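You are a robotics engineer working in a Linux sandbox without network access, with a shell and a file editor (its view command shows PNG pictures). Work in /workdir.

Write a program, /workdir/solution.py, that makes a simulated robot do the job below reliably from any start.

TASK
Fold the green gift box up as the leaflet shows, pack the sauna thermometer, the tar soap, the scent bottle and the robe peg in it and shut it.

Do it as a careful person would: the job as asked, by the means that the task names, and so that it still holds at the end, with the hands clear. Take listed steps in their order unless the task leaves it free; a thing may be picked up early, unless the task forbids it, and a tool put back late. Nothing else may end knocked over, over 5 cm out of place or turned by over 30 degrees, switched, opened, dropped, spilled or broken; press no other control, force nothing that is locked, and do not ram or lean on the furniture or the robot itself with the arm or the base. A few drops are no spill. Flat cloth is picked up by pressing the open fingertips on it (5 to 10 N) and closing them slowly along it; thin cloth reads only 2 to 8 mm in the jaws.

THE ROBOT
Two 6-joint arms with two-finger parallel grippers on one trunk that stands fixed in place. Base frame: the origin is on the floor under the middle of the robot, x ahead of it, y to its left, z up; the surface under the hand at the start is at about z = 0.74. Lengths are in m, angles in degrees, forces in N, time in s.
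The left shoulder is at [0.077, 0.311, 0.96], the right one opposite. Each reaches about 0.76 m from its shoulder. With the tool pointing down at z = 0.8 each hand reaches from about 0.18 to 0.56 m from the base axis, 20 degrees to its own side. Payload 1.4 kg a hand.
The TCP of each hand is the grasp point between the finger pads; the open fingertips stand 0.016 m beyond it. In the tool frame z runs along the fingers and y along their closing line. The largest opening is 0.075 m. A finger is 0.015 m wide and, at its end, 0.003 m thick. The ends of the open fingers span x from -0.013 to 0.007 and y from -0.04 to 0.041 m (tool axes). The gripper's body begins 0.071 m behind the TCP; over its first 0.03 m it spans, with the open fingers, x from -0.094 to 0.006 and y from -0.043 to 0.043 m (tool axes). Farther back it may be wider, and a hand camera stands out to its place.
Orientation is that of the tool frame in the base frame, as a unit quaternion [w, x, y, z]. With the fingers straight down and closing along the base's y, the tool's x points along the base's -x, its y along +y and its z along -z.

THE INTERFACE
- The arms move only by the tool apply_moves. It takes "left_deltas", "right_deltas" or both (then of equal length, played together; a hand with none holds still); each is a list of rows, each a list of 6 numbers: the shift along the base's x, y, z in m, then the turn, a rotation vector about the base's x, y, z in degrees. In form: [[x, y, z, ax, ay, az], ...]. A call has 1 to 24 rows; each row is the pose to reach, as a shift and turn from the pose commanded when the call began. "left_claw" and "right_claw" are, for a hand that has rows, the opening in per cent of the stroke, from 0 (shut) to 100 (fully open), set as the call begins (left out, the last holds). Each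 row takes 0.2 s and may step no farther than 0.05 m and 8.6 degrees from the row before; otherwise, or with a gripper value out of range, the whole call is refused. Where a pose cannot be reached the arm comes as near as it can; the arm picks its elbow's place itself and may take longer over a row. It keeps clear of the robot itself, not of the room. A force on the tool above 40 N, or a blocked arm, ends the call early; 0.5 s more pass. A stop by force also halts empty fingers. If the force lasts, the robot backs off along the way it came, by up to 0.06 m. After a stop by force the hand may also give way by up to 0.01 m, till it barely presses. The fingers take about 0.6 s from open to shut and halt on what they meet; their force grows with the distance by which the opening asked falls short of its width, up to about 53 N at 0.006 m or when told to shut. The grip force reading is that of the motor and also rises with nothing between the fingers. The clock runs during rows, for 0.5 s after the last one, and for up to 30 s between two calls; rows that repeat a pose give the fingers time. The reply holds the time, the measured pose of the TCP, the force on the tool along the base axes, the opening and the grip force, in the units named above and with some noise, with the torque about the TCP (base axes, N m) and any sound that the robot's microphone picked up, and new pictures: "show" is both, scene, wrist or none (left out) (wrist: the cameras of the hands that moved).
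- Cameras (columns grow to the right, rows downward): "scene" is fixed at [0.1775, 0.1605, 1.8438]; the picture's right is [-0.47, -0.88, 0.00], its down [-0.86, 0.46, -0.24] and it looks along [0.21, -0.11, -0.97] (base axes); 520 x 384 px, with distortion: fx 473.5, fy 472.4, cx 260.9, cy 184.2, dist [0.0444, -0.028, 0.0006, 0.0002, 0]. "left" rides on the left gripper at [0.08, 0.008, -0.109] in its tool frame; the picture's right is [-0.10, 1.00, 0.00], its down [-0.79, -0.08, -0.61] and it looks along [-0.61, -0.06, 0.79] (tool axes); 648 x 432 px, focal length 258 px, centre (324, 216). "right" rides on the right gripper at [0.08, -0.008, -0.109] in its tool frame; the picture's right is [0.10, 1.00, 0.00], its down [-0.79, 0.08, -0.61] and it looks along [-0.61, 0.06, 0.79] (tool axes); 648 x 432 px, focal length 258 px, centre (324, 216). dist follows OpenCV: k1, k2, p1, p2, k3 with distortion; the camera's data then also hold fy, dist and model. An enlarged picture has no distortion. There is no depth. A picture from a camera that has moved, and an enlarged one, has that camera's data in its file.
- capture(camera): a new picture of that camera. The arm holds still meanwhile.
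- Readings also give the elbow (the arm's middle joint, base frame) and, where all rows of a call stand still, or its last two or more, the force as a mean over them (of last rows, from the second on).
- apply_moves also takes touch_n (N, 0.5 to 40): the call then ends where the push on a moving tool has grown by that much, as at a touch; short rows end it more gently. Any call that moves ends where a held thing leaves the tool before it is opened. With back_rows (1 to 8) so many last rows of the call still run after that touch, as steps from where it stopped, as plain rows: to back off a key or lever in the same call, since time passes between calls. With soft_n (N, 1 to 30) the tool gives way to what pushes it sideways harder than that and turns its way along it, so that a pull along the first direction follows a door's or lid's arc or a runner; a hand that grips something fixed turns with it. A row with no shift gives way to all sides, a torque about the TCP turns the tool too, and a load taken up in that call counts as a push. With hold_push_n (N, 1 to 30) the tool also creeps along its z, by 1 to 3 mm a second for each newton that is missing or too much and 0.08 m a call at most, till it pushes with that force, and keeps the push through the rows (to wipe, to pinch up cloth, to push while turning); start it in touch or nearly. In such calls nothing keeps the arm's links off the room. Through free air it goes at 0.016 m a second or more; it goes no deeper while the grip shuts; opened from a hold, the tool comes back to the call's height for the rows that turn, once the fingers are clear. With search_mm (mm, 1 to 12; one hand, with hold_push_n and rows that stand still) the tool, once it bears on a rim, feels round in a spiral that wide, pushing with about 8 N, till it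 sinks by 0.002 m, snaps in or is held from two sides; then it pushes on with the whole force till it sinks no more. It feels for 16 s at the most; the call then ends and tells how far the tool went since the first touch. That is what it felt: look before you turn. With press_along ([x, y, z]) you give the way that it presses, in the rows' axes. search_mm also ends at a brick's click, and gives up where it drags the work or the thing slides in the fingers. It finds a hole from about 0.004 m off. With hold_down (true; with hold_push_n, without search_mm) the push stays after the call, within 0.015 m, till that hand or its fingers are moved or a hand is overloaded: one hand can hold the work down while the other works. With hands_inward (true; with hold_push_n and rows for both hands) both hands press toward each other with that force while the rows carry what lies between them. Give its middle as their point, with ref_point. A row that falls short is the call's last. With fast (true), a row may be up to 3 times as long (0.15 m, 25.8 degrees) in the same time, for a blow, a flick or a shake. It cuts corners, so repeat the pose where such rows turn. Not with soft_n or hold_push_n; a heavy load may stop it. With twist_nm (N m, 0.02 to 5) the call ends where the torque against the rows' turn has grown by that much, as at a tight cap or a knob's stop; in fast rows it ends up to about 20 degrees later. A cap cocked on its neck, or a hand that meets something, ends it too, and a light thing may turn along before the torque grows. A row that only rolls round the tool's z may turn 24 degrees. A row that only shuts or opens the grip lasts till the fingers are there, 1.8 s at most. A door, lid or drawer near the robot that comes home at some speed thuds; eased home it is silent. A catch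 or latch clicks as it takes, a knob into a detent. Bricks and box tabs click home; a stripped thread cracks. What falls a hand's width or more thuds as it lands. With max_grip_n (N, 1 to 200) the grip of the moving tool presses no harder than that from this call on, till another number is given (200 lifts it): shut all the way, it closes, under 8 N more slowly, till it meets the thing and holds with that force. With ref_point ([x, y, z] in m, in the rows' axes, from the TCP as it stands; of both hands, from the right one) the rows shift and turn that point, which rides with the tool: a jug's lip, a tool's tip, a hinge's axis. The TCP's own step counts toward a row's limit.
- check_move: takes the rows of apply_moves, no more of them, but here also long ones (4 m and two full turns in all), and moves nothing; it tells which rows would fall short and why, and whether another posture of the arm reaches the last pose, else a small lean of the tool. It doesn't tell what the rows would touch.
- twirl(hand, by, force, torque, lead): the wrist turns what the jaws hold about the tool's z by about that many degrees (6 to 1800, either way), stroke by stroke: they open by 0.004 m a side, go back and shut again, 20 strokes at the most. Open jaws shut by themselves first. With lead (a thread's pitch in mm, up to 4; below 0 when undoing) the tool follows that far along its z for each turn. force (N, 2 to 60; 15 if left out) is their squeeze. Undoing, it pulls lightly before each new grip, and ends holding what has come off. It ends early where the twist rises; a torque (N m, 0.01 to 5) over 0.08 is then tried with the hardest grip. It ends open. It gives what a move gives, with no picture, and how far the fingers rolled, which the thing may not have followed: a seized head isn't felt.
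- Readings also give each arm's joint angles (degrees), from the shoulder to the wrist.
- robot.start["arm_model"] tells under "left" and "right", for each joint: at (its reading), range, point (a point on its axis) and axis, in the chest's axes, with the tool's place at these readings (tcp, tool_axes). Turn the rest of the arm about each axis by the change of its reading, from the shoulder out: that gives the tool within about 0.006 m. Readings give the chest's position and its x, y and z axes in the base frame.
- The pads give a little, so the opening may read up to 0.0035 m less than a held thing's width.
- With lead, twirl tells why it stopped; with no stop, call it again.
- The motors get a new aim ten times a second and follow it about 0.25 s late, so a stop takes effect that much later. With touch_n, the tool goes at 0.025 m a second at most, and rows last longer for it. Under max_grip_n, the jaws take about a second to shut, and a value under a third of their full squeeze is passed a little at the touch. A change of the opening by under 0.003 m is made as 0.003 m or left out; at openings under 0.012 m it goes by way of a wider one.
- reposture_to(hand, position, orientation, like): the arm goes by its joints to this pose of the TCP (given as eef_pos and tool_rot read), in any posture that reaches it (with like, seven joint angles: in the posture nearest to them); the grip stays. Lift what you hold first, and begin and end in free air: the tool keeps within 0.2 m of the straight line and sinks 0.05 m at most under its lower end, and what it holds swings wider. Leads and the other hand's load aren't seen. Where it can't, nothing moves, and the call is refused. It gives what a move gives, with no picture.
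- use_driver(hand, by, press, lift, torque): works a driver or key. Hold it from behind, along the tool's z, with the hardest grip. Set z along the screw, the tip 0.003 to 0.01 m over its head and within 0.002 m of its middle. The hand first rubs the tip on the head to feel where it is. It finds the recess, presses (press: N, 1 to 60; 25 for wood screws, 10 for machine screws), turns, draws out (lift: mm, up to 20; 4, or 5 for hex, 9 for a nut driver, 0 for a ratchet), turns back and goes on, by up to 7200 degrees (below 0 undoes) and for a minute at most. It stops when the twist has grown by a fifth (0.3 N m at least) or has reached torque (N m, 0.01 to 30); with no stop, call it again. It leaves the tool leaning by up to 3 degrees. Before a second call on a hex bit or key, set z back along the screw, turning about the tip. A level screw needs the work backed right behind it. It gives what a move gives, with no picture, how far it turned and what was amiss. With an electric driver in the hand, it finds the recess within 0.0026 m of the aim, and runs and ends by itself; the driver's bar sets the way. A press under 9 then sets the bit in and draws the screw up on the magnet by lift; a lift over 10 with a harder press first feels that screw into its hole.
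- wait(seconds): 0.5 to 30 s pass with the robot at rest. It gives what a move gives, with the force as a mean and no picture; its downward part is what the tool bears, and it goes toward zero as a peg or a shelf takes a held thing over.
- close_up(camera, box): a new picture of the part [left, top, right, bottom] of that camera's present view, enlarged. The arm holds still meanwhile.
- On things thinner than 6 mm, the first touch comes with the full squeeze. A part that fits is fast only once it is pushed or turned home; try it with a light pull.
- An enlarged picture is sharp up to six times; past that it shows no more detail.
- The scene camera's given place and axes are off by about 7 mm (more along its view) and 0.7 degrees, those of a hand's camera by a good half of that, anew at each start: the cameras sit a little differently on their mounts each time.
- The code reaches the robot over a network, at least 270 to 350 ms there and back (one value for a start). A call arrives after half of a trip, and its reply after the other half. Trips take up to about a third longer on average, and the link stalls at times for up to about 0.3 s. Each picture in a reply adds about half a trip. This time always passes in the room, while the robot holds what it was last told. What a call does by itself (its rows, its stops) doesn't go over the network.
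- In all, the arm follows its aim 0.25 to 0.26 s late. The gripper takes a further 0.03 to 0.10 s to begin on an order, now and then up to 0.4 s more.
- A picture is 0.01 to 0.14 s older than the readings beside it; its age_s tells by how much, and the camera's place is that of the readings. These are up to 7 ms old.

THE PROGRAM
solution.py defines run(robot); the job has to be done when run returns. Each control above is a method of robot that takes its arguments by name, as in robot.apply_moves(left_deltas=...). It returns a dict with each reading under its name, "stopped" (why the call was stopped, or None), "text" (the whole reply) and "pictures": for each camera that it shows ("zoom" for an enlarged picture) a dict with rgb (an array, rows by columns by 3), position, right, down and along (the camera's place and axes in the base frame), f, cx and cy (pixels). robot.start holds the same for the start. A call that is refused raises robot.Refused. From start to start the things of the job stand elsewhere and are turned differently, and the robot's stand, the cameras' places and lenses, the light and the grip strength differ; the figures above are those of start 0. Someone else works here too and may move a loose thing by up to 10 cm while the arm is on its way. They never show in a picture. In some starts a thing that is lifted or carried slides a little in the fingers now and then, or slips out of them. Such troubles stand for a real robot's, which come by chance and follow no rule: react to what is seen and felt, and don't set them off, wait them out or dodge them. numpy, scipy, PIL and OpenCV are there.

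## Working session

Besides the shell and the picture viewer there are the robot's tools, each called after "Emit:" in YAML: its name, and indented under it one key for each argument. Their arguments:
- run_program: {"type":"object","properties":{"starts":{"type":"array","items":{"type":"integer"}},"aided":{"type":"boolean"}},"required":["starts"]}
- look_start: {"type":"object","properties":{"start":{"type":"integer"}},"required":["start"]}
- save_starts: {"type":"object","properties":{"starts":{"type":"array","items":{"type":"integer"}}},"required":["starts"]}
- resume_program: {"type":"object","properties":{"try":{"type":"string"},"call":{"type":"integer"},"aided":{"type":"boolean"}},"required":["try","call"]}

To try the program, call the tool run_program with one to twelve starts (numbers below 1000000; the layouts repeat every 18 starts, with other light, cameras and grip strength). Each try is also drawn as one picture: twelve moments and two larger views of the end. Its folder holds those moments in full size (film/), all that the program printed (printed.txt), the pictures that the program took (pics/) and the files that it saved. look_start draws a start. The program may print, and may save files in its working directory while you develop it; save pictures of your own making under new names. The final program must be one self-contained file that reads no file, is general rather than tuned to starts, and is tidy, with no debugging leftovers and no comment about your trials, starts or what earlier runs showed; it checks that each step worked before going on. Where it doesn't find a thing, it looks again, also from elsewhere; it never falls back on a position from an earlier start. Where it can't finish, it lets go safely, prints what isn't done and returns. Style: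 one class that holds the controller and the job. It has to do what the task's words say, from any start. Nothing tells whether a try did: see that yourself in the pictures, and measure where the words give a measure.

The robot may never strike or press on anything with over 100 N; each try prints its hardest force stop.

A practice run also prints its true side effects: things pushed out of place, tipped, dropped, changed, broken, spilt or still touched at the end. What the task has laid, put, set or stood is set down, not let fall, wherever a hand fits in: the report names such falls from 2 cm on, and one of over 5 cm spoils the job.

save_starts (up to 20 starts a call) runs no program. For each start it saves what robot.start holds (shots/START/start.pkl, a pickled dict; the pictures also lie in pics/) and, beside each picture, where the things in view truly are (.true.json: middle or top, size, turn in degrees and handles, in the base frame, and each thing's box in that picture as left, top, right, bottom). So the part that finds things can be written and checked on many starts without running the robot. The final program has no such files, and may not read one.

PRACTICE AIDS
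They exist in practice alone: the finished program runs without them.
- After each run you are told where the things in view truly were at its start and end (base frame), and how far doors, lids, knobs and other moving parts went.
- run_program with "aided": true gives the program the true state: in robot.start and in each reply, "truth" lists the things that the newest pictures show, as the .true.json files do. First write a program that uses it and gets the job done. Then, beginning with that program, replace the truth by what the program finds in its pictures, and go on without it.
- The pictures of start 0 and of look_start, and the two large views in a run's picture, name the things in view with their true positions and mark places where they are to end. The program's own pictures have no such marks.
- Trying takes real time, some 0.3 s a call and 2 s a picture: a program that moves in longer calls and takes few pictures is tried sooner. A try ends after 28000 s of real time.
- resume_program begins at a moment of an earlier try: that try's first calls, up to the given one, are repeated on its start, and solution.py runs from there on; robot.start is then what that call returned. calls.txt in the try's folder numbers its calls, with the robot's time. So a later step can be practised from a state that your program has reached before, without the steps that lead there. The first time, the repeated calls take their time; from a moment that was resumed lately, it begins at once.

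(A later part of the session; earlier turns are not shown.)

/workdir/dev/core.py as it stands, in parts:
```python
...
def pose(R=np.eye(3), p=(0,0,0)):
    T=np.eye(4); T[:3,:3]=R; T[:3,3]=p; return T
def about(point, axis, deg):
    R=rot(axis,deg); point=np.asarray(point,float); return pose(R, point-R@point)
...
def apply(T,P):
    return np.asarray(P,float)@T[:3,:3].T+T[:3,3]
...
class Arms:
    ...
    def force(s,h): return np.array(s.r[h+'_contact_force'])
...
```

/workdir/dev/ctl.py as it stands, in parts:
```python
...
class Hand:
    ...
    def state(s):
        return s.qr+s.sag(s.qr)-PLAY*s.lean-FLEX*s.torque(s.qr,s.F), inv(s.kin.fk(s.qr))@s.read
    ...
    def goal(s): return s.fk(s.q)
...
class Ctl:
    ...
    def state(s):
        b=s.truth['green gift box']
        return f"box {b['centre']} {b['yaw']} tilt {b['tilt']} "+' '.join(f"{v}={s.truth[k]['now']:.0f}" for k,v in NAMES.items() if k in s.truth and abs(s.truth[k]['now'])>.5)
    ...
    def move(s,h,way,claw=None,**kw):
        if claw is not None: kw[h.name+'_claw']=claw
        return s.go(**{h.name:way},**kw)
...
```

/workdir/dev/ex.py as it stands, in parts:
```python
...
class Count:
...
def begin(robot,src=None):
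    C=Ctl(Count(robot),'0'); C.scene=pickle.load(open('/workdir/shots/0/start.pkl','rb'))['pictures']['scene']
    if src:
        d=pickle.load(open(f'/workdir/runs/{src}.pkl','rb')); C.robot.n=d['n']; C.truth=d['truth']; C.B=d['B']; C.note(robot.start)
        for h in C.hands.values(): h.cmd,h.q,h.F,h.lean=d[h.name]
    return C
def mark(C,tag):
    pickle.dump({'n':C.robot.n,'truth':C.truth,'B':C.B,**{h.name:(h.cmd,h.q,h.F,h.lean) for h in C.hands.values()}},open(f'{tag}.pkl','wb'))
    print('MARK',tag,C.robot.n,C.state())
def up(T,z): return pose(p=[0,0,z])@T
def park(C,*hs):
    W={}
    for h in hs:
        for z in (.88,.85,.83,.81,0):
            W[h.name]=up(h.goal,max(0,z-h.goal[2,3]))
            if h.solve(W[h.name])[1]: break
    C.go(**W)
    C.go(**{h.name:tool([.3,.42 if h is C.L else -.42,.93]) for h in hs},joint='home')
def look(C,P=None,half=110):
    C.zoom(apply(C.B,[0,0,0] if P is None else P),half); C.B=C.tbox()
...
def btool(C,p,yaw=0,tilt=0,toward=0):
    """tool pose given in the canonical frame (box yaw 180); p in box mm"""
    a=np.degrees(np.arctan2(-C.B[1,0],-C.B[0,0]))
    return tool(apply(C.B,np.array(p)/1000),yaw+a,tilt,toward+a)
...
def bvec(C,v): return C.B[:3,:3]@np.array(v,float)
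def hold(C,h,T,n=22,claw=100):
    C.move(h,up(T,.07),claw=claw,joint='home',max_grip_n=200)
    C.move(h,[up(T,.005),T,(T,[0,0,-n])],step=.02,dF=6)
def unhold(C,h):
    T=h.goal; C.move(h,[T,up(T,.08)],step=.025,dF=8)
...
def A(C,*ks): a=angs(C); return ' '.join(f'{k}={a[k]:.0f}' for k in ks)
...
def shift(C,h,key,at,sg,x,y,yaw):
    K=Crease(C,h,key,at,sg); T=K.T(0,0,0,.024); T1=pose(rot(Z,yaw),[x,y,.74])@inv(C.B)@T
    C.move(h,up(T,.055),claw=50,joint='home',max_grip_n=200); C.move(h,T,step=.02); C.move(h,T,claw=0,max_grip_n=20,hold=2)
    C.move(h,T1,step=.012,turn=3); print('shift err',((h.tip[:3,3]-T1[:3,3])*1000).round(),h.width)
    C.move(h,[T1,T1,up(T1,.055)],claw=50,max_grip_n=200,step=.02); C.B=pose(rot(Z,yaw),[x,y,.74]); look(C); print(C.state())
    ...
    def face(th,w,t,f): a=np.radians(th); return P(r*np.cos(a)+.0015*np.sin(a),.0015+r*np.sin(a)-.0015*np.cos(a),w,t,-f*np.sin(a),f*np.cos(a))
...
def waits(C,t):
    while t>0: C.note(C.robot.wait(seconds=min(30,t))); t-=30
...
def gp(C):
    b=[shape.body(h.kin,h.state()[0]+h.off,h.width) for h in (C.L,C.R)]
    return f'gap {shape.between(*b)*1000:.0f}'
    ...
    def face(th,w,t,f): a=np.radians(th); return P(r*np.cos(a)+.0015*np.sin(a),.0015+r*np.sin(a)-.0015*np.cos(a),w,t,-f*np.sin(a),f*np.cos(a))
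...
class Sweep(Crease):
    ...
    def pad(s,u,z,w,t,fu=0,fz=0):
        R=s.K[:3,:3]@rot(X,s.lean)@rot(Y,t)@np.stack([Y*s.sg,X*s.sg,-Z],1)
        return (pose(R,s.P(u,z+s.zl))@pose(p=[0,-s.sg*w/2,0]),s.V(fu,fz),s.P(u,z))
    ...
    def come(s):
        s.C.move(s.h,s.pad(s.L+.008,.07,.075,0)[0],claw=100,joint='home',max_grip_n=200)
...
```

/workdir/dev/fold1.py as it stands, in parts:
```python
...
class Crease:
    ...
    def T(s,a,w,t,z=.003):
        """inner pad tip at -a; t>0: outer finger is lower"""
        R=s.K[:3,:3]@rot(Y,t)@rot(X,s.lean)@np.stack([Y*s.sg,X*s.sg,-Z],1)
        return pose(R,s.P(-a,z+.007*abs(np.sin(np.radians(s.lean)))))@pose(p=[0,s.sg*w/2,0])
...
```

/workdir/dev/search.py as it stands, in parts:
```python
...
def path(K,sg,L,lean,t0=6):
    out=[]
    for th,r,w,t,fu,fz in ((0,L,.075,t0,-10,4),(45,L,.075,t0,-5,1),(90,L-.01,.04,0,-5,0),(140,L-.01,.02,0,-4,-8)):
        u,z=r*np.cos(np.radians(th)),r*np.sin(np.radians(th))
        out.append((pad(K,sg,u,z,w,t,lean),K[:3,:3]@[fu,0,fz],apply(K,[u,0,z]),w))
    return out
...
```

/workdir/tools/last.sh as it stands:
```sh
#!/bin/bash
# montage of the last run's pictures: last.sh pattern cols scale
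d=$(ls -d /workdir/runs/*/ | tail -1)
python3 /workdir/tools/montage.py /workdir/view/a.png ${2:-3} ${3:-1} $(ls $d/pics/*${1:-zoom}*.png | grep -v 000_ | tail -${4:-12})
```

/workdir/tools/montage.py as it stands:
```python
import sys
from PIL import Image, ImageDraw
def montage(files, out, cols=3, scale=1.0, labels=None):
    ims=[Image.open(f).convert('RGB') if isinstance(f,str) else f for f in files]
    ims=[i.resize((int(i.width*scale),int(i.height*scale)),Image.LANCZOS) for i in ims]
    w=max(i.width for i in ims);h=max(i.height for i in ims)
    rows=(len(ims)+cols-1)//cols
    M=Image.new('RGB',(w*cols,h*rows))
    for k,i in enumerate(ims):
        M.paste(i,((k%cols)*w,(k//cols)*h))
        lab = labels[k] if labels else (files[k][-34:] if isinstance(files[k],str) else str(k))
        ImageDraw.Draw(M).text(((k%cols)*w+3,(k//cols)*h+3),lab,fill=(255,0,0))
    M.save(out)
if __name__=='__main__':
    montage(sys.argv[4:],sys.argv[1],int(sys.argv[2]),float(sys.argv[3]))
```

Emit:
resume_program:
  try: "065_start0"
  call: 210
  aided: true

```text
start 0: the program ran to its end; ended at 603 s after 50 calls; force stops 0; side effects: none; picture: runs/068_start0/film.png
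truly, at the start (base frame, m): green gift box middle [0.347, 0.009, 0.741], turned -166.0 degrees; sauna thermometer middle [0.52, 0.206, 0.752], turned 115.0 degrees; green gift box inside top [0.348, 0.008, 0.743], turned -166.0 degrees; tar soap middle [0.466, 0.365, 0.752], turned -55.0 degrees; scent bottle middle [0.255, -0.38, 0.752], turned -120.0 degrees; robe peg middle [0.385, -0.379, 0.755], turned 104.0 degrees; green gift box lid middle [0.396, -0.191, 0.741], turned to 0.0 degrees (shut 90.0, open 0.0); green gift box right lid wing middle [0.285, -0.222, 0.741], turned to 0.0 degrees (shut 90.0, open 0.0); green gift box back wall middle [0.372, -0.094, 0.741], turned to -0.0 degrees (shut 90.0, open 0.0); green gift box right back ear middle [0.25, -0.123, 0.741], turned to 0.0 degrees (shut 90.0, open 0.0); green gift box lid flap middle [0.419, -0.284, 0.741], turned to 0.0 degrees (shut 90.0, open 0.0); green gift box left lid wing middle [0.509, -0.167, 0.741], turned to 0.0 degrees (shut 90.0, open 0.0); green gift box left back ear middle [0.494, -0.063, 0.741], turned to 0.0 degrees (shut 90.0, open 0.0); green gift box right side middle [0.225, -0.021, 0.741], turned to 0.0 degrees (shut 90.0, open 0.0); green gift box left side middle [0.469, 0.039, 0.741], turned to 0.0 degrees (shut 90.0, open 0.0); green gift box front wall middle [0.322, 0.112, 0.741], turned to -0.0 degrees (shut 90.0, open 0.0)
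truly, at the end (base frame, m): green gift box middle [0.381, 0.23, 0.742], turned 175.0 degrees; sauna thermometer middle [0.529, 0.211, 0.752], turned 118.0 degrees; green gift box inside top [0.381, 0.228, 0.743], turned 175.0 degrees; tar soap middle [0.466, 0.365, 0.752], turned -55.0 degrees; scent bottle middle [0.255, -0.38, 0.752], turned -120.0 degrees; robe peg middle [0.385, -0.379, 0.755], turned 104.0 degrees; green gift box wall top middle [0.388, 0.308, 0.79], turned to 88.6 degrees (shut 90.0, open 0.0); green gift box front wall middle [0.389, 0.311, 0.766], turned to 89.4 degrees (shut 90.0, open 0.0); green gift box inner wall middle [0.388, 0.304, 0.766], turned to 90.6 degrees (shut 90.0, open 0.0); green gift box right side middle [0.281, 0.239, 0.766], turned to 91.5 degrees (shut 90.0, open 0.0); green gift box right back ear middle [0.3, 0.16, 0.765], turned to 92.8 degrees (shut 90.0, open 0.0); green gift box left side middle [0.482, 0.22, 0.766], turned to 91.4 degrees (shut 90.0, open 0.0); green gift box left back ear middle [0.448, 0.145, 0.765], turned to 90.2 degrees (shut 90.0, open 0.0); green gift box back wall middle [0.371, 0.124, 0.742], turned to -0.0 degrees (shut 90.0, open 0.0); green gift box lid flap middle [0.356, -0.048, 0.761], turned to 100.9 degrees (shut 90.0, open 0.0); green gift box right lid wing middle [0.256, 0.031, 0.757], turned to 58.3 degrees (shut 90.0, open 0.0)
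truly, parts that move: green gift box lid turns from 90 (shut) to 0 (open) degrees: 0 at the start, 0 to 0.1 on the way, 0 at the end; green gift box right lid wing turns from 90 (shut) to 0 (open) degrees: 0 at the start, 0 to 107.7 on the way, 58.3 at the end; green gift box back wall turns from 90 (shut) to 0 (open) degrees: -0 at the start, -0.1 to -0 on the way, -0 at the end; green gift box right back ear turns from 90 (shut) to 0 (open) degrees: 0 at the start, 0 to 93 on the way, 92.8 at the end; green gift box lid flap turns from 90 (shut) to 0 (open) degrees: 0 at the start, 0 to 172 on the way, 100.9 at the end; green gift box left lid wing turns from 90 (shut) to 0 (open) degrees: 0 at the start, 0 to 100.8 on the way, 100.7 at the end; green gift box left back ear turns from 90 (shut) to 0 (open) degrees: 0 at the start, 0 to 90.4 on the way, 90.2 at the end; green gift box right side turns from 90 (shut) to 0 (open) degrees: 0 at the start, 0 to 91.5 on the way, 91.5 at the end
shift err [-2. -0. -2.] 0.009
box [0.382, 0.231, 0.742] 175.0 tilt 0 front=89 top=89 inner=90 sideR=92 sideL=92 fearR=90 fearL=90 bearR=93 bearL=90 wingL=101
grip     th   0.2 w 64.0 g 5 in -17.7,3.4 out 46.3,0.9 t 2.2 F 1,24 M 0.35 box 1
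grip     th   0.4 w 58.9 g 11 in -15.8,3.3 out 43.1,1.0 t 2.3 F 1,23 M 0.51 box 2
roll     th  10.8 w 42.1 g 0 in -11.9,4.6 out 25.7,23.6 t -26.9 F -1,16 M 0.28 box 2
open     th  10.8 w 74.9 g 0 in -17.9,70.5 out 56.7,77.1 t -5.1 F -1,-2 M -0.02 box 2
tip 41,3.0 e 2,1 th 11 F [10.  4.] box [0. 0.] gap 35
tip 39,11.9 e 3,1 th 24 F [10. -3.] box [0. 0.] gap 33
tip 21,30.5 e 14,-2 th 60 F [11.  3.] box [1. 0.] gap 25
tip -1,29.8 e 13,-1 th 95 F [9. 3.] box [1. 0.] gap 21
tip -3,13.7 e 26,-0 th 108 F [7. 9.] box [1. 0.] gap 28
tip 20,82.8 e 0,1 th 58 F [-0. -2.] box [1. 0.] gap 44
MARK nearwing 240 box [0.381, 0.231, 0.742] 175.0 tilt 0 front=89 top=89 inner=90 sideR=92 sideL=92 fearR=90 fearL=90 bearR=93 bearL=90 wingR=58 wingL=101
grip     th   0.4 w 58.5 g 6 in -16.3,0.5 out 42.2,-2.1 t 2.6 F 0,22 M 0.26 box 2
grip     th   0.8 w 56.6 g 18 in -16.1,0.8 out 40.5,-1.7 t 2.6 F 0,23 M 0.66 box 2
roll     th  15.6 w 42.9 g 0 in -8.4,2.4 out 29.7,22.2 t -27.4 F 4,15 M 0.24 box 1
open     th  15.6 w 74.9 g 0 in -16.5,70.6 out 58.1,77.3 t -5.1 F -0,-2 M -0.01 box 1
tip 38,0.5 e -0,1 th 16 F [11.  2.] box [0. 0.] gap 62
tip 32,14.1 e -0,3 th 37 F [ 6. -3.] box [0. 0.] gap 53
tip 8,29.8 e 1,1 th 78 F [8. 2.] box [0. 0.] gap 28
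tip -7,29.8 e 7,1 th 105 F [5. 2.] box [0. 0.] gap 25
tip -29,6.0 e -0,-3 th 172 F [4. 7.] box [0. 0.] gap 1
tip 21,80.6 e 1,0 th 101 F [-1. -1.] box [0. 0.] gap 77
MARK flap 260 box [0.381, 0.23, 0.742] 175.0 tilt 0 front=89 top=89 inner=91 flap=101 sideR=92 sideL=91 fearR=90 fearL=90 bearR=93 bearL=90 wingR=58 wingL=101
```

```bash
cd /workdir; cat >> dev/ex.py <<'E'
def over3(s,end=165,press=7,wait=3,f=5):
    th=80
    for i in range(7):
        to=min(end,th+38)
        s.step([s.face((th+to)/2,f),s.face(to,f if to<end else max(f,press))],claw=40)
        u,_,z=apply(inv(s.K)@s.h.tip,[0,s.sg*s.h.width/2,0]); th=np.degrees(np.arctan2(z-s.zl,u))%360
        if to==end and th>end-12: break
        f=np.clip(f+(to-th)*.09,3,12); print('   th',round(th),'f',round(f,1))
    waits(s.C,wait)
    s.step([s.face(a,0) for a in (140,120,95,75)]+[s.pad(.02,.08,.03,0)],step=.015,dF=6)
def lidpt(b,l,d,off=0):
    """point on the lid's outer face, box mm (y,z), and the inward normal"""
    a=np.radians(b); c=np.radians(b+l); n=np.array([-np.sin(c),np.cos(c)])
    return np.array([81.5,1.5])+48.2*np.array([np.cos(a),np.sin(a)])+d*np.array([np.cos(c),np.sin(c)])-(1.5+off)*n,n
E
cat > solution.py <<'E'
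import sys; sys.path.insert(0,'/workdir/dev')
from ex import *
def run(robot):
    C=begin(robot,'068_start0/flap'); L,R=C.L,C.R
    Th=btool(C,[-30,225,3],0,29,115); hold(C,R,Th,n=14,claw=0)
    S=Sweep(C,L,R,'wingR',.195,-1,18,Th,14,8); S.come(); S.step([S.pad(.04,.02,.075,0),S.face(60,2,.075),S.face(80,3,.075)]); over3(S,end=160)
    unhold(C,R); park(C,L,R); look(C)
    shift(C,L,'front',0,1,.35,.0,180); mark(C,'ready')
    K=Crease(C,L,'front',0,1); T=K.T(.003,0,0,.024)
    C.move(L,up(T,.055),claw=50,joint='home',max_grip_n=200); C.move(L,T,step=.02); C.move(L,T,claw=0,hold=2)
    def P(y,z,t,f=(0,0)): return (btool(C,[0,y,z],0,t,90),bvec(C,[0,*f]))
    def step(way,**kw):
        C.move(R,way,**{'step':.015,**kw})
        print('e',((R.tip[:3,3]-R.goal[:3,3])@C.B[:3,:3]*1000).round(),'F',(R.force@C.B[:3,:3]).round(),A(C,'back','lid','flap','wingL','wingR'),C.state()[:45],gp(C))
    C.move(R,P(300,60,20)[0],claw=0,joint='home')
    step([P(300,3,20),P(288,3,20),P(286,3,20,(-3,1))])
    def arc(b,d,f): a=np.radians(b); return P(81.5+202*np.cos(a)+3-d*.36,202*np.sin(a)-d+2,20,f)
    step([arc(3,3,(-4,1.5)),arc(7,8,(-3.5,1.5)),arc(15,12,(-3,1.5))])
    step([arc(b,15,(-2,1)) for b in (25,35,45)])
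    step([arc(b,20,(-2,.5)) for b in (55,65,75)])
    def on(b,l,t,f=2,d=132): p,n=lidpt(b,l,d,2); return P(*p,t,n*f)
    step([on(85,0,20),on(85,12,20),on(85,25,20)])
    mark(C,'standing'); look(C,[0,0,.1],130)
E
python3 dev/dry.py
```

```text
TIGHT ['run:6', 'come:277'] joint 21 plat 45 gap 11 elbow 36 ('left', 4, array([-19.,  10., 104.,  65.,  89., -24.]))
TIGHT ['run:6', 'step:270'] joint 49 plat 42 gap -6 elbow 34 ('left', 3, array([ 48.,  24., 126.,  17.,  77., -46.]))
TIGHT ['run:6', 'over3:427', 'step:270'] joint 51 plat 73 gap -6 elbow 39 ('right', 4, array([29., 55., 83., 37., 61., 35.]))
TIGHT ['run:6', 'over3:427', 'step:270'] joint 51 plat 84 gap -6 elbow 42 ('right', 4, array([29., 55., 83., 37., 61., 35.]))
TIGHT ['run:6', 'over3:427', 'step:270'] joint 52 plat 90 gap -6 elbow 43 ('right', 4, array([29., 55., 83., 37., 61., 35.]))
TIGHT ['run:6', 'over3:432', 'step:270'] joint 51 plat 61 gap -6 elbow 36 ('left', 3, array([ 47.,  24., 124.,  20.,  77., -47.]))
TIGHT ['run:7', 'unhold:71'] joint 40 plat 133 gap 0 elbow 77 ('right', 4, array([29., 46., 79., 49., 61., 35.]))
TIGHT ['run:7', 'park:24'] joint 29 plat 85 gap 6 elbow 42 ('right', 4, array([29., 42., 73., 60., 61., 35.]))
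dry ok
```

```bash
cd /workdir; for p in "[-45,228,3],45,29,122" "[-45,228,3],30,29,122" "[-50,228,3],35,29,125"; do sed -i "s/Th=btool(C,\[[^)]*)/Th=btool(C,$p)/" solution.py; echo $p; python3 dev/dry.py | cut -c1-100; done
```

```text
[-45,228,3],45,29,122
dry ok
[-45,228,3],30,29,122
dry ok
[-50,228,3],35,29,125
dry ok
```

```bash
cd /workdir; sed -i "s/Th=btool(C,\[[^)]*)/Th=btool(C,[-42,228,3],35,29,122)/" solution.py; python3 dev/dry.py | cut -c1-100
```

```text
dry ok
```

Emit:
resume_program:
  try: "068_start0"
  call: 260
  aided: true

```text
start 0: the program ran to its end; ended at 668 s after 29 calls; force stops 0; side effects: wj box front is still touched; wj box inner is still touched; picture: runs/069_start0/film.png
truly, at the start (base frame, m): green gift box middle [0.347, 0.009, 0.741], turned -166.0 degrees; sauna thermometer middle [0.52, 0.206, 0.752], turned 115.0 degrees; green gift box inside top [0.348, 0.008, 0.743], turned -166.0 degrees; tar soap middle [0.466, 0.365, 0.752], turned -55.0 degrees; scent bottle middle [0.255, -0.38, 0.752], turned -120.0 degrees; robe peg middle [0.385, -0.379, 0.755], turned 104.0 degrees; green gift box lid middle [0.396, -0.191, 0.741], turned to 0.0 degrees (shut 90.0, open 0.0); green gift box right lid wing middle [0.285, -0.222, 0.741], turned to 0.0 degrees (shut 90.0, open 0.0); green gift box back wall middle [0.372, -0.094, 0.741], turned to -0.0 degrees (shut 90.0, open 0.0); green gift box right back ear middle [0.25, -0.123, 0.741], turned to 0.0 degrees (shut 90.0, open 0.0); green gift box lid flap middle [0.419, -0.284, 0.741], turned to 0.0 degrees (shut 90.0, open 0.0); green gift box left lid wing middle [0.509, -0.167, 0.741], turned to 0.0 degrees (shut 90.0, open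 0.0); green gift box left back ear middle [0.494, -0.063, 0.741], turned to 0.0 degrees (shut 90.0, open 0.0); green gift box right side middle [0.225, -0.021, 0.741], turned to 0.0 degrees (shut 90.0, open 0.0); green gift box left side middle [0.469, 0.039, 0.741], turned to 0.0 degrees (shut 90.0, open 0.0); green gift box front wall middle [0.322, 0.112, 0.741], turned to -0.0 degrees (shut 90.0, open 0.0)
truly, at the end (base frame, m): green gift box middle [0.35, 0.011, 0.741], turned 179.0 degrees; sauna thermometer middle [0.53, 0.211, 0.752], turned 117.0 degrees; green gift box inside top [0.35, 0.009, 0.743], turned 179.0 degrees; tar soap middle [0.466, 0.365, 0.752], turned -55.0 degrees; scent bottle middle [0.255, -0.38, 0.752], turned -120.0 degrees; green gift box wall top middle [0.351, 0.088, 0.79], turned to 88.3 degrees (shut 90.0, open 0.0); green gift box inner wall middle [0.351, 0.085, 0.766], turned to 92.4 degrees (shut 90.0, open 0.0); green gift box front wall middle [0.351, 0.092, 0.766], turned to 90.3 degrees (shut 90.0, open 0.0); green gift box right front ear middle [0.279, 0.09, 0.765], turned to 89.8 degrees (shut 90.0, open 0.0); green gift box left side middle [0.45, 0.009, 0.766], turned to 91.4 degrees (shut 90.0, open 0.0); green gift box right side middle [0.249, 0.012, 0.766], turned to 91.5 degrees (shut 90.0, open 0.0); green gift box right back ear middle [0.275, -0.065, 0.765], turned to 92.7 degrees (shut 90.0, open 0.0); green gift box left back ear middle [0.422, -0.069, 0.765], turned to 90.1 degrees (shut 90.0, open 0.0); green gift box back wall middle [0.348, -0.095, 0.741], turned to 0.0 degrees (shut 90.0, open 0.0); green gift box lid middle [0.346, -0.196, 0.741], turned to -0.0 degrees (shut 90.0, open 0.0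); green gift box left lid wing middle [0.44, -0.2, 0.76], turned to 100.7 degrees (shut 90.0, open 0.0)
truly, parts that move: green gift box lid turns from 90 (shut) to 0 (open) degrees: 0 at the start, -0.1 to 0.4 on the way, -0 at the end; green gift box right lid wing turns from 90 (shut) to 0 (open) degrees: 0 at the start, 0 to 165.7 on the way, 96 at the end; green gift box back wall turns from 90 (shut) to 0 (open) degrees: -0 at the start, -0.1 to 0.3 on the way, 0 at the end; green gift box right back ear turns from 90 (shut) to 0 (open) degrees: 0 at the start, 0 to 93 on the way, 92.7 at the end; green gift box lid flap turns from 90 (shut) to 0 (open) degrees: 0 at the start, 0 to 172 on the way, 100.9 at the end; green gift box left lid wing turns from 90 (shut) to 0 (open) degrees: 0 at the start, 0 to 127.4 on the way, 100.7 at the end; green gift box left back ear turns from 90 (shut) to 0 (open) degrees: 0 at the start, 0 to 90.4 on the way, 90.1 at the end; green gift box right side turns from 90 (shut) to 0 (open) degrees: 0 at the start, 0 to 91.5 on the way, 91.5 at the end
tip -1,34.0 e -7,2 th 84 F [ 5. -0.] box [ 2. -3.] gap 16
tip -19,32.2 e -6,2 th 117 F [8. 3.] box [ 2. -3.] gap 32
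   th 122 f 4.7
tip -35,16.6 e -7,2 th 158 F [3. 5.] box [ 2. -3.] gap 11
   th 157 f 4.9
tip -36,12.7 e -9,-2 th 165 F [2. 5.] box [ 2. -3.] gap 8
tip 19,83.3 e -1,1 th 96 F [-2. -2.] box [ 2. -3.] gap 73
shift err [-1.  2. -1.] 0.0094
box [0.349, 0.005, 0.741] 180.0 tilt 0 front=89 top=88 inner=91 flap=101 sideR=92 sideL=91 fearR=90 fearL=90 bearR=93 bearL=90 wingR=96 wingL=101
MARK ready 279 box [0.349, 0.005, 0.741] 180.0 tilt 0 front=89 top=88 inner=91 flap=101 sideR=92 sideL=91 fearR=90 fearL=90 bearR=93 bearL=90 wingR=96 wingL=101
e [-0. -3.  2.] F [-1.  3. -1.] back=0 lid=0 flap=101 wingL=101 wingR=96 box [0.349, 0.008, 0.742] 179.0 tilt 0 front= gap 284
e [  2. -13.   7.] F [ 1.  1. -1.] back=0 lid=-0 flap=101 wingL=101 wingR=96 box [0.35, 0.011, 0.741] 179.0 tilt 0 front=9 gap 269
e [  0. -12.   6.] F [-0.  1. -1.] back=0 lid=-0 flap=101 wingL=101 wingR=96 box [0.35, 0.011, 0.741] 179.0 tilt 0 front=9 gap 220
e [-0. -9.  3.] F [ 4.  1. -2.] back=0 lid=-0 flap=101 wingL=101 wingR=96 box [0.35, 0.011, 0.741] 179.0 tilt 0 front=9 gap 141
e [-1. -8.  0.] F [ 6.  2. -2.] back=0 lid=-0 flap=101 wingL=101 wingR=96 box [0.35, 0.011, 0.741] 179.0 tilt 0 front=9 gap 58
MARK standing 288 box [0.35, 0.011, 0.741] 179.0 tilt 0 front=90 top=88 inner=92 flap=101 sideR=92 sideL=91 fearR=90 fearL=90 bearR=93 bearL=90 wingR=96 wingL=101
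```

```bash
cd /workdir; cat >> dev/ex.py <<'E'
def lidkit(C):
    L,R=C.L,C.R
    def P(y,z,t,f=(0,0),x=0): return (btool(C,[x,y,z],0,t,90),bvec(C,[0,*f]))
    def step(way,h=R,**kw):
        C.move(h,way,**{'step':.015,**kw})
        print('e',((h.tip[:3,3]-h.goal[:3,3])@C.B[:3,:3]*1000).round(),'F',(h.force@C.B[:3,:3]).round(),A(C,'back','lid','flap','wingL','wingR'),C.state()[:40],gp(C))
    def on(b,l,t,f=2,d=132,g=(0,0)): p,n=lidpt(b,l,d,2); return P(*p,t,n*f+g)
    return P,step,on
E
cat > solution.py <<'E'
import sys; sys.path.insert(0,'/workdir/dev')
from ex import *
def run(robot):
    C=begin(robot,'069_start0/ready'); L,R=C.L,C.R; P,step,on=lidkit(C)
    K=Crease(C,L,'front',0,1); T=K.T(.003,0,0,.024)
    C.move(L,up(T,.055),claw=50,joint='home',max_grip_n=200); C.move(L,T,step=.02); C.move(L,T,claw=0,hold=2)
    look(C)
    G=P(280,14,-8)[0]
    C.move(R,up(G,.05),claw=50,joint='home'); C.move(R,G,step=.02); C.move(R,G,claw=0,max_grip_n=20,hold=2)
    def sw(b,f): M=C.B@about([0,.0815,.0015],X,b)@inv(C.B); return (M@G,M[:3,:3]@[0,0,f])
    step([sw(5,1),sw(15,2),sw(28,2),sw(40,2)],step=.025)
    step([sw(28,1),sw(16,0)],step=.025)
    step([sw(16,0),up(sw(16,0)[0],.05)],claw=50,max_grip_n=200)
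    def arc(b,d,f,o=0): a=np.radians(b); return P(81.5+202*np.cos(a)+3-d*.36+o,202*np.sin(a)-d+2,20,f)
    C.move(R,up(arc(14,0,(0,0),25)[0],.04),claw=0)
    step([arc(14,20,(0,0),25),arc(14,20,(-2,0))])
    step([arc(b,20,(-2,1)) for b in (25,35,45)])
    step([arc(b,20,(-2,.5)) for b in (55,65,75)])
    step([on(85,0,20),on(85,12,20),on(85,25,20)])
    look(C,[0,0,.1],130); mark(C,'standing')
E
python3 dev/dry.py
```

```text
TIGHT ['run:11', 'step:441'] joint 2 plat 84 gap 67 elbow 43 ('right', 4, array([ 33.,  42.,  84.,  86., 128.,  45.]))
dry ok
```

Emit:
resume_program:
  try: "069_start0"
  call: 279
  aided: true

```text
start 0: the program ran to its end; ended at 681 s after 16 calls; force stops 0; side effects: wj box front is still touched; wj box inner is still touched; picture: runs/070_start0/film.png
truly, at the start (base frame, m): green gift box middle [0.347, 0.009, 0.741], turned -166.0 degrees; sauna thermometer middle [0.52, 0.206, 0.752], turned 115.0 degrees; green gift box inside top [0.348, 0.008, 0.743], turned -166.0 degrees; tar soap middle [0.466, 0.365, 0.752], turned -55.0 degrees; scent bottle middle [0.255, -0.38, 0.752], turned -120.0 degrees; robe peg middle [0.385, -0.379, 0.755], turned 104.0 degrees; green gift box lid middle [0.396, -0.191, 0.741], turned to 0.0 degrees (shut 90.0, open 0.0); green gift box right lid wing middle [0.285, -0.222, 0.741], turned to 0.0 degrees (shut 90.0, open 0.0); green gift box back wall middle [0.372, -0.094, 0.741], turned to -0.0 degrees (shut 90.0, open 0.0); green gift box right back ear middle [0.25, -0.123, 0.741], turned to 0.0 degrees (shut 90.0, open 0.0); green gift box lid flap middle [0.419, -0.284, 0.741], turned to 0.0 degrees (shut 90.0, open 0.0); green gift box left lid wing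 middle [0.509, -0.167, 0.741], turned to 0.0 degrees (shut 90.0, open 0.0); green gift box left back ear middle [0.494, -0.063, 0.741], turned to 0.0 degrees (shut 90.0, open 0.0); green gift box right side middle [0.225, -0.021, 0.741], turned to 0.0 degrees (shut 90.0, open 0.0); green gift box left side middle [0.469, 0.039, 0.741], turned to 0.0 degrees (shut 90.0, open 0.0); green gift box front wall middle [0.322, 0.112, 0.741], turned to -0.0 degrees (shut 90.0, open 0.0)
truly, at the end (base frame, m): green gift box middle [0.349, 0.008, 0.741], turned 179.0 degrees; sauna thermometer middle [0.53, 0.211, 0.752], turned 117.0 degrees; green gift box inside top [0.349, 0.006, 0.743], turned 179.0 degrees; tar soap middle [0.466, 0.365, 0.752], turned -55.0 degrees; scent bottle middle [0.255, -0.38, 0.752], turned -120.0 degrees; green gift box wall top middle [0.35, 0.086, 0.79], turned to 88.2 degrees (shut 90.0, open 0.0); green gift box inner wall middle [0.35, 0.083, 0.766], turned to 92.5 degrees (shut 90.0, open 0.0); green gift box front wall middle [0.35, 0.089, 0.766], turned to 90.2 degrees (shut 90.0, open 0.0); green gift box right front ear middle [0.278, 0.087, 0.765], turned to 89.8 degrees (shut 90.0, open 0.0); green gift box left side middle [0.45, 0.007, 0.766], turned to 91.4 degrees (shut 90.0, open 0.0); green gift box right side middle [0.248, 0.009, 0.766], turned to 91.5 degrees (shut 90.0, open 0.0); green gift box right back ear middle [0.274, -0.068, 0.765], turned to 92.7 degrees (shut 90.0, open 0.0); green gift box left back ear middle [0.422, -0.071, 0.765], turned to 90.1 degrees (shut 90.0, open 0.0); green gift box back wall middle [0.347, -0.098, 0.745], turned to 8.0 degrees (shut 90.0, open 0.0); green gift box lid middle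 [0.346, -0.197, 0.758], turned to -0.3 degrees (shut 90.0, open 0.0); green gift box left lid wing middle [0.44, -0.199, 0.777], turned to 100.7 degrees (shut 90.0, open 0.0)
truly, parts that move: green gift box lid turns from 90 (shut) to 0 (open) degrees: 0 at the start, -1.5 to 13 on the way, -0.3 at the end; green gift box right lid wing turns from 90 (shut) to 0 (open) degrees: 0 at the start, 0 to 165.7 on the way, 96 at the end; green gift box back wall turns from 90 (shut) to 0 (open) degrees: -0 at the start, -0.1 to 8 on the way, 8 at the end; green gift box right back ear turns from 90 (shut) to 0 (open) degrees: 0 at the start, 0 to 92.8 on the way, 92.7 at the end; green gift box lid flap turns from 90 (shut) to 0 (open) degrees: 0 at the start, 0 to 122.8 on the way, 101 at the end; green gift box left lid wing turns from 90 (shut) to 0 (open) degrees: 0 at the start, 0 to 127.4 on the way, 100.7 at the end; green gift box left back ear turns from 90 (shut) to 0 (open) degrees: 0 at the start, 0 to 90.2 on the way, 90.1 at the end; green gift box right side turns from 90 (shut) to 0 (open) degrees: 0 at the start, 0 to 91.5 on the way, 91.5 at the end
e [-0.  1.  2.] F [ 1.  3. -1.] back=0 lid=13 flap=95 wingL=101 wingR=96 box [0.349, 0.005, 0.743] 180.0 tilt 1 f gap 67
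e [2. 1. 2.] F [-3. -2. -0.] back=0 lid=3 flap=96 wingL=101 wingR=96 box [0.349, 0.005, 0.741] 180.0 tilt 0 f gap 173
e [0. 1. 0.] F [ 0.  1. -2.] back=0 lid=-2 flap=96 wingL=101 wingR=96 box [0.349, 0.005, 0.741] 179.0 tilt 0 f gap 183
e [ 0. -1.  2.] F [-1.  4.  0.] back=0 lid=-1 flap=123 wingL=101 wingR=96 box [0.349, 0.008, 0.741] 179.0 tilt 0 f gap 272
e [-1. -9.  5.] F [-2.  0. -2.] back=0 lid=-0 flap=101 wingL=101 wingR=96 box [0.349, 0.008, 0.741] 179.0 tilt 0 f gap 218
e [ 0. -9.  3.] F [ 2.  2. -1.] back=8 lid=-0 flap=101 wingL=101 wingR=96 box [0.349, 0.008, 0.741] 179.0 tilt 0 f gap 140
e [-1. -7.  1.] F [2. 1. 0.] back=8 lid=-0 flap=101 wingL=101 wingR=96 box [0.349, 0.008, 0.741] 179.0 tilt 0 f gap 58
MARK standing 295 box [0.349, 0.008, 0.741] 179.0 tilt 0 front=90 top=88 inner=92 back=8 flap=101 sideR=92 sideL=91 fearR=90 fearL=90 bearR=93 bearL=90 wingR=96 wingL=101
```

```bash
cd /workdir; cat > solution.py <<'E'
import sys; sys.path.insert(0,'/workdir/dev')
from ex import *
def run(robot):
    C=begin(robot,'070_start0/standing'); L,R=C.L,C.R; P,step,on=lidkit(C)
    def arc(b,d,f,o=0): a=np.radians(b); return P(81.5+202*np.cos(a)+3-d*.36+o,202*np.sin(a)-d+2,20,f)
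    C.move(R,up(arc(8,0,(0,0),25)[0],.06),claw=0,joint='home')
    step([arc(8,22,(0,0),25),arc(8,22,(-2,0))])
    step([arc(b,22,(-2.5,1)) for b in (15,25,35,45)])
    step([arc(b,22,(-2,.5)) for b in (55,65,75)])
    step([on(85,0,20),on(85,12,20),on(85,25,20)])
    look(C,[0,0,.1],130); mark(C,'standing')
    T=L.goal; C.move(L,[T,T,T,pose(p=[0,.03,.05])@T],claw=30,step=.02)
    H=btool(C,[0,-79,50],0,35,-90); C.move(L,[pose(p=[0,.01,.02])@H],claw=0); step([H,(H,[0,-3,-12])],h=L,dF=5)
    step([on(82,38,20),on(80,50,20)]); look(C,[0,0,.05],90)
    step([on(80,60,20),on(80,68,20)]); look(C,[0,0,.05],90); mark(C,'half')
E
python3 dev/dry.py
```

```text
dry ok
```

Emit:
resume_program:
  try: "070_start0"
  call: 295
  aided: true

```text
start 0: the program crashed; ended at 703 s after 11 calls; force stops 0; side effects: none; picture: runs/071_start0/film.png
truly, at the start (base frame, m): green gift box middle [0.347, 0.009, 0.741], turned -166.0 degrees; sauna thermometer middle [0.52, 0.206, 0.752], turned 115.0 degrees; green gift box inside top [0.348, 0.008, 0.743], turned -166.0 degrees; tar soap middle [0.466, 0.365, 0.752], turned -55.0 degrees; scent bottle middle [0.255, -0.38, 0.752], turned -120.0 degrees; robe peg middle [0.385, -0.379, 0.755], turned 104.0 degrees; green gift box lid middle [0.396, -0.191, 0.741], turned to 0.0 degrees (shut 90.0, open 0.0); green gift box right lid wing middle [0.285, -0.222, 0.741], turned to 0.0 degrees (shut 90.0, open 0.0); green gift box back wall middle [0.372, -0.094, 0.741], turned to -0.0 degrees (shut 90.0, open 0.0); green gift box right back ear middle [0.25, -0.123, 0.741], turned to 0.0 degrees (shut 90.0, open 0.0); green gift box lid flap middle [0.419, -0.284, 0.741], turned to 0.0 degrees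 (shut 90.0, open 0.0); green gift box left lid wing middle [0.509, -0.167, 0.741], turned to 0.0 degrees (shut 90.0, open 0.0); green gift box left back ear middle [0.494, -0.063, 0.741], turned to 0.0 degrees (shut 90.0, open 0.0); green gift box right side middle [0.225, -0.021, 0.741], turned to 0.0 degrees (shut 90.0, open 0.0); green gift box left side middle [0.469, 0.039, 0.741], turned to 0.0 degrees (shut 90.0, open 0.0); green gift box front wall middle [0.322, 0.112, 0.741], turned to -0.0 degrees (shut 90.0, open 0.0)
truly, at the end (base frame, m): green gift box middle [0.35, 0.194, 0.741], turned 179.0 degrees; sauna thermometer middle [0.53, 0.211, 0.752], turned 117.0 degrees; green gift box inside top [0.35, 0.192, 0.743], turned 179.0 degrees; tar soap middle [0.466, 0.365, 0.752], turned -55.0 degrees; scent bottle middle [0.255, -0.38, 0.752], turned -120.0 degrees; robe peg middle [0.385, -0.379, 0.755], turned 104.0 degrees; green gift box back wall middle [0.349, 0.094, 0.757], turned to 38.4 degrees (shut 90.0, open 0.0); green gift box lid flap middle [0.348, -0.024, 0.885], turned to 100.9 degrees (shut 90.0, open 0.0); green gift box right back ear middle [0.275, 0.118, 0.765], turned to 92.5 degrees (shut 90.0, open 0.0); green gift box left back ear middle [0.423, 0.115, 0.765], turned to 90.0 degrees (shut 90.0, open 0.0); green gift box lid middle [0.348, 0.017, 0.822], turned to 3.0 degrees (shut 90.0, open 0.0); green gift box left lid wing middle [0.442, 0.026, 0.838], turned to 100.6 degrees (shut 90.0, open 0.0); green gift box right lid wing middle [0.253, 0.028, 0.838], turned to 96.0 degrees (shut 90.0, open 0.0); green gift box right side middle [0.249, 0.195, 0.766], turned to 91.4 degrees (shut 90.0, open 0.0); green gift box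 left side middle [0.451, 0.193, 0.766], turned to 91.4 degrees (shut 90.0, open 0.0); green gift box inner wall middle [0.351, 0.269, 0.766], turned to 91.9 degrees (shut 90.0, open 0.0)
truly, parts that move: green gift box lid turns from 90 (shut) to 0 (open) degrees: 0 at the start, -1.5 to 17.1 on the way, 3 at the end; green gift box right lid wing turns from 90 (shut) to 0 (open) degrees: 0 at the start, 0 to 96.1 on the way, 96 at the end; green gift box back wall turns from 90 (shut) to 0 (open) degrees: -0 at the start, -0 to 90.6 on the way, 38.4 at the end; green gift box right back ear turns from 90 (shut) to 0 (open) degrees: 0 at the start, 0 to 92.7 on the way, 92.5 at the end; green gift box lid flap turns from 90 (shut) to 0 (open) degrees: 0 at the start, 0 to 122.8 on the way, 100.9 at the end; green gift box left lid wing turns from 90 (shut) to 0 (open) degrees: 0 at the start, 0 to 100.7 on the way, 100.6 at the end; green gift box left back ear turns from 90 (shut) to 0 (open) degrees: 0 at the start, 0 to 90.2 on the way, 90 at the end; green gift box right side turns from 90 (shut) to 0 (open) degrees: 0 at the start, 0 to 91.5 on the way, 91.4 at the end
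e [-1.  2.  1.] F [-4.  6. -2.] back=8 lid=-0 flap=101 wingL=101 wingR=96 box [0.349, 0.011, 0.742] 179.0 tilt 0 f gap 276
e [-2. -1.  5.] F [ 1.  3. -0.] back=8 lid=14 flap=101 wingL=101 wingR=96 box [0.349, 0.012, 0.741] 179.0 tilt 0 f gap 220
e [-2. -6.  2.] F [ 4.  3. -2.] back=68 lid=12 flap=101 wingL=101 wingR=96 box [0.349, 0.012, 0.741] 179.0 tilt 0 f gap 140
e [-1. -3.  1.] F [ 3.  3. -1.] back=91 lid=17 flap=101 wingL=101 wingR=96 box [0.349, 0.012, 0.741] 179.0 tilt 0 f gap 61
MARK standing 301 box [0.349, 0.012, 0.741] 179.0 tilt 0 front=90 top=88 inner=92 back=91 lid=17 flap=101 sideR=92 sideL=91 fearR=90 fearL=90 bearR=93 bearL=90 wingR=96 wingL=101
e [ 12. -12. -28.] F [-1. -0.  0.] back=38 lid=3 flap=101 wingL=101 wingR=96 box [0.35, 0.194, 0.741] 179.0 tilt 0 fr gap 138
e [ 1. -5. -2.] F [ 4.  3. -0.] back=38 lid=3 flap=101 wingL=101 wingR=96 box [0.35, 0.194, 0.741] 179.0 tilt 0 fr gap 93
Traceback (most recent call last):
  File "solution.py", line 15, in run
    step([on(80,60,20),on(80,68,20)]); look(C,[0,0,.05],90); mark(C,'half')
    ~~~~^^^^^^^^^^^^^^^^^^^^^^^^^^^^^
  File "/workdir/dev/ex.py", line 441, in step
    C.move(h,way,**{'step':.015,**kw})
    ~~~~~~^^^^^^^^^^^^^^^^^^^^^^^^^^^^
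  File "/workdir/dev/ctl.py", line 128, in move
    return s.go(**{h.name:way},**kw)
           ~~~~^^^^^^^^^^^^^^^^^^^^^
  File "/workdir/dev/ctl.py", line 121, in go
    if not ok: raise RuntimeError(f'unreachable {h.name} {q[h]} {T[:3,3]}')
               ^^^^^^^^^^^^^^^^^^^^^^^^^^^^^^^^^^^^^^^^^^^^^^^^^^^^^^^^^^^^
RuntimeError: unreachable right [52.5453 72.0666 13.7614 77.2002 78.1746 55.0956] [0.3502 0.189  0.8776]
```

```bash
cd /workdir; tools/last.sh zoom 3 0.8
```

```text
(no output)
```

View /workdir/view/a.png

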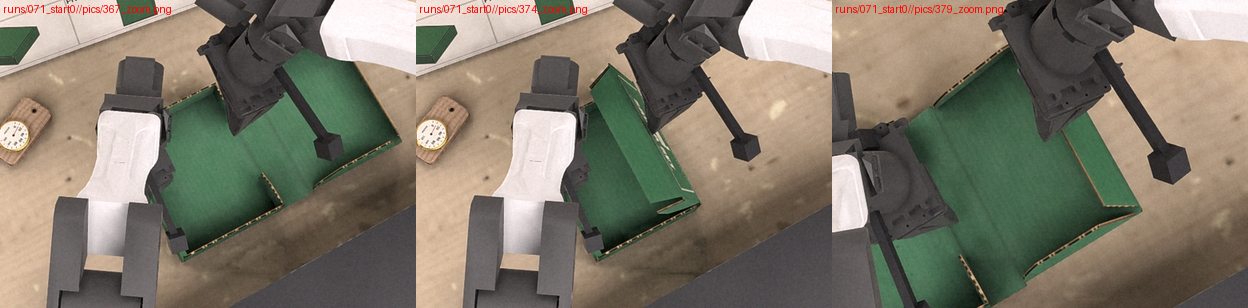

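```bash
cd /workdir; cat > solution.py <<'E'
import sys; sys.path.insert(0,'/workdir/dev')
from ex import *
def run(robot):
    C=begin(robot,'071_start0/standing'); L,R=C.L,C.R; P,step,on=lidkit(C)
    step([on(85,8,20,1),on(70,5,20,.5),on(55,3,25,0),on(35,3,30,0,d=142)],step=.025)
    T=L.goal; C.move(L,[T,T,T,pose(p=[0,0,.05])@T],claw=30,step=.02); look(C)
    H=btool(C,[0,-83,45],0,40,-90)@pose(p=[0,-.006,0]); C.move(L,[H@pose(p=[0,0,-.025])],claw=16); step([H,(H,[0,-3,-10])],h=L,dF=5)
    step([on(55,3,25,1),on(70,5,20,1.5),on(85,10,20,2,g=(0,-.7)),on(85,25,20,2,g=(0,-.7))])
    step([on(82,38,20,2,g=(0,-.7)),on(80,50,20,2,g=(0,-.7))]); look(C,[0,0,.05],90)
    step([on(80,60,20),on(82,70,20)]); look(C,[0,0,.05],90); mark(C,'half')
    step([on(84,78,20),on(86,85,20)])
    step([on(88,91,20,4),on(90,91,20,8)],hold=2); look(C,[0,0,.05],90); mark(C,'down')
    step([on(90,88,20,0),on(90,70,20,0)]); look(C,[0,0,.05],90)
E
python3 dev/dry.py
```

```text
TIGHT ['run:11', 'step:441'] joint 46 plat 101 gap 8 elbow 72 ('right', 4, array([41., 36., 88., 43., 75., 43.]))
TIGHT ['run:12', 'step:441'] joint 52 plat 75 gap -4 elbow 72 ('right', 4, array([42., 42., 88., 36., 76., 45.]))
TIGHT ['run:13', 'step:441'] joint 47 plat 82 gap -2 elbow 72 ('right', 4, array([42., 38., 86., 42., 75., 44.]))
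dry ok
```

Emit:
resume_program:
  try: "071_start0"
  call: 301
  aided: true

```text
start 0: the program ran to its end; ended at 720 s after 15 calls; force stops 0; side effects: wj box front is still touched; wj box roll is still touched; wj box inner is still touched; wj box lid is still touched; picture: runs/072_start0/film.png
truly, at the start (base frame, m): green gift box middle [0.347, 0.009, 0.741], turned -166.0 degrees; sauna thermometer middle [0.52, 0.206, 0.752], turned 115.0 degrees; green gift box inside top [0.348, 0.008, 0.743], turned -166.0 degrees; tar soap middle [0.466, 0.365, 0.752], turned -55.0 degrees; scent bottle middle [0.255, -0.38, 0.752], turned -120.0 degrees; robe peg middle [0.385, -0.379, 0.755], turned 104.0 degrees; green gift box lid middle [0.396, -0.191, 0.741], turned to 0.0 degrees (shut 90.0, open 0.0); green gift box right lid wing middle [0.285, -0.222, 0.741], turned to 0.0 degrees (shut 90.0, open 0.0); green gift box back wall middle [0.372, -0.094, 0.741], turned to -0.0 degrees (shut 90.0, open 0.0); green gift box right back ear middle [0.25, -0.123, 0.741], turned to 0.0 degrees (shut 90.0, open 0.0); green gift box lid flap middle [0.419, -0.284, 0.741], turned to 0.0 degrees (shut 90.0, open 0.0); green gift box left lid wing middle [0.509, -0.167, 0.741], turned to 0.0 degrees (shut 90.0, open 0.0); green gift box left back ear middle [0.494, -0.063, 0.741], turned to 0.0 degrees (shut 90.0, open 0.0); green gift box right side middle [0.225, -0.021, 0.741], turned to 0.0 degrees (shut 90.0, open 0.0); green gift box left side middle [0.469, 0.039, 0.741], turned to 0.0 degrees (shut 90.0, open 0.0); green gift box front wall middle [0.322, 0.112, 0.741], turned to -0.0 degrees (shut 90.0, open 0.0)
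truly, at the end (base frame, m): green gift box middle [0.349, 0.011, 0.741], turned 179.0 degrees; sauna thermometer middle [0.53, 0.211, 0.752], turned 117.0 degrees; green gift box inside top [0.349, 0.009, 0.743], turned 179.0 degrees; tar soap middle [0.466, 0.365, 0.752], turned -55.0 degrees; scent bottle middle [0.255, -0.38, 0.752], turned -120.0 degrees; robe peg middle [0.385, -0.379, 0.755], turned 104.0 degrees; green gift box wall top middle [0.35, 0.09, 0.79], turned to 87.3 degrees (shut 90.0, open 0.0); green gift box front wall middle [0.35, 0.093, 0.766], turned to 89.4 degrees (shut 90.0, open 0.0); green gift box inner wall middle [0.35, 0.086, 0.766], turned to 91.9 degrees (shut 90.0, open 0.0); green gift box lid flap middle [0.35, 0.079, 0.769], turned to 100.6 degrees (shut 90.0, open 0.0); green gift box lid middle [0.349, 0.007, 0.789], turned to 89.9 degrees (shut 90.0, open 0.0); green gift box left lid wing middle [0.443, 0.008, 0.771], turned to 100.6 degrees (shut 90.0, open 0.0); green gift box right lid wing middle [0.254, 0.011, 0.771], turned to 96.0 degrees (shut 90.0, open 0.0); green gift box left side middle [0.45, 0.01, 0.766], turned to 91.4 degrees (shut 90.0, open 0.0); green gift box right side middle [0.248, 0.013, 0.766], turned to 91.4 degrees (shut 90.0, open 0.0); green gift box back wall middle [0.348, -0.07, 0.766], turned to 90.4 degrees (shut 90.0, open 0.0)
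truly, parts that move: green gift box lid turns from 90 (shut) to 0 (open) degrees: 0 at the start, -0.5 to 92.4 on the way, 89.9 at the end; green gift box right lid wing turns from 90 (shut) to 0 (open) degrees: 0 at the start, 0 to 96 on the way, 96 at the end; green gift box back wall turns from 90 (shut) to 0 (open) degrees: -0 at the start, -0 to 90.6 on the way, 90.4 at the end; green gift box right back ear turns from 90 (shut) to 0 (open) degrees: 0 at the start, 0 to 92.7 on the way, 92.7 at the end; green gift box lid flap turns from 90 (shut) to 0 (open) degrees: 0 at the start, 0 to 103.5 on the way, 100.6 at the end; green gift box left lid wing turns from 90 (shut) to 0 (open) degrees: 0 at the start, 0 to 100.7 on the way, 100.6 at the end; green gift box left back ear turns from 90 (shut) to 0 (open) degrees: 0 at the start, 0 to 90.1 on the way, 90.1 at the end; green gift box right side turns from 90 (shut) to 0 (open) degrees: 0 at the start, 0 to 91.5 on the way, 91.4 at the end
e [ 1.  0. -2.] F [ 2. -1.  1.] back=91 lid=3 flap=101 wingL=101 wingR=96 box [0.349, 0.012, 0.741] 179.0 tilt 0 f gap 249
e [ 2.  0. -4.] F [ 2. -2.  9.] back=37 lid=3 flap=101 wingL=101 wingR=96 box [0.349, 0.011, 0.741] 179.0 tilt 0 f gap 316
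e [-0. -1. -2.] F [3. 3. 0.] back=91 lid=18 flap=101 wingL=101 wingR=96 box [0.349, 0.011, 0.742] 179.0 tilt 0 f gap 136
e [-0. -2. -2.] F [3. 3. 0.] back=91 lid=38 flap=101 wingL=101 wingR=96 box [0.349, 0.011, 0.742] 179.0 tilt 0 f gap 95
e [-0. -2. -1.] F [3. 4. 0.] back=90 lid=60 flap=101 wingL=101 wingR=96 box [0.349, 0.011, 0.741] 179.0 tilt 0 f gap 62
MARK half 311 box [0.349, 0.011, 0.741] 179.0 tilt 0 front=89 top=87 inner=92 back=90 lid=60 flap=101 sideR=91 sideL=91 fearR=90 fearL=90 bearR=93 bearL=90 wingR=96 wingL=101
e [ 0.  1. -3.] F [1. 1. 2.] back=90 lid=81 flap=101 wingL=101 wingR=96 box [0.349, 0.011, 0.741] 179.0 tilt 0 f gap 31
e [ 1.  8. -6.] F [1. 2. 9.] back=90 lid=92 flap=104 wingL=101 wingR=96 box [0.349, 0.011, 0.741] 179.0 tilt 0 f gap 22
MARK down 314 box [0.349, 0.011, 0.741] 179.0 tilt 0 front=89 top=87 inner=92 back=90 lid=92 flap=104 sideR=91 sideL=91 fearR=90 fearL=90 bearR=93 bearL=90 wingR=96 wingL=101
e [-1.  2. -1.] F [ 0. -0. -1.] back=90 lid=90 flap=101 wingL=101 wingR=96 box [0.349, 0.011, 0.741] 179.0 tilt 0 f gap 51
```

```bash
cd /workdir; tools/last.sh zoom 3 0.8 5
```

```text
(no output)
```

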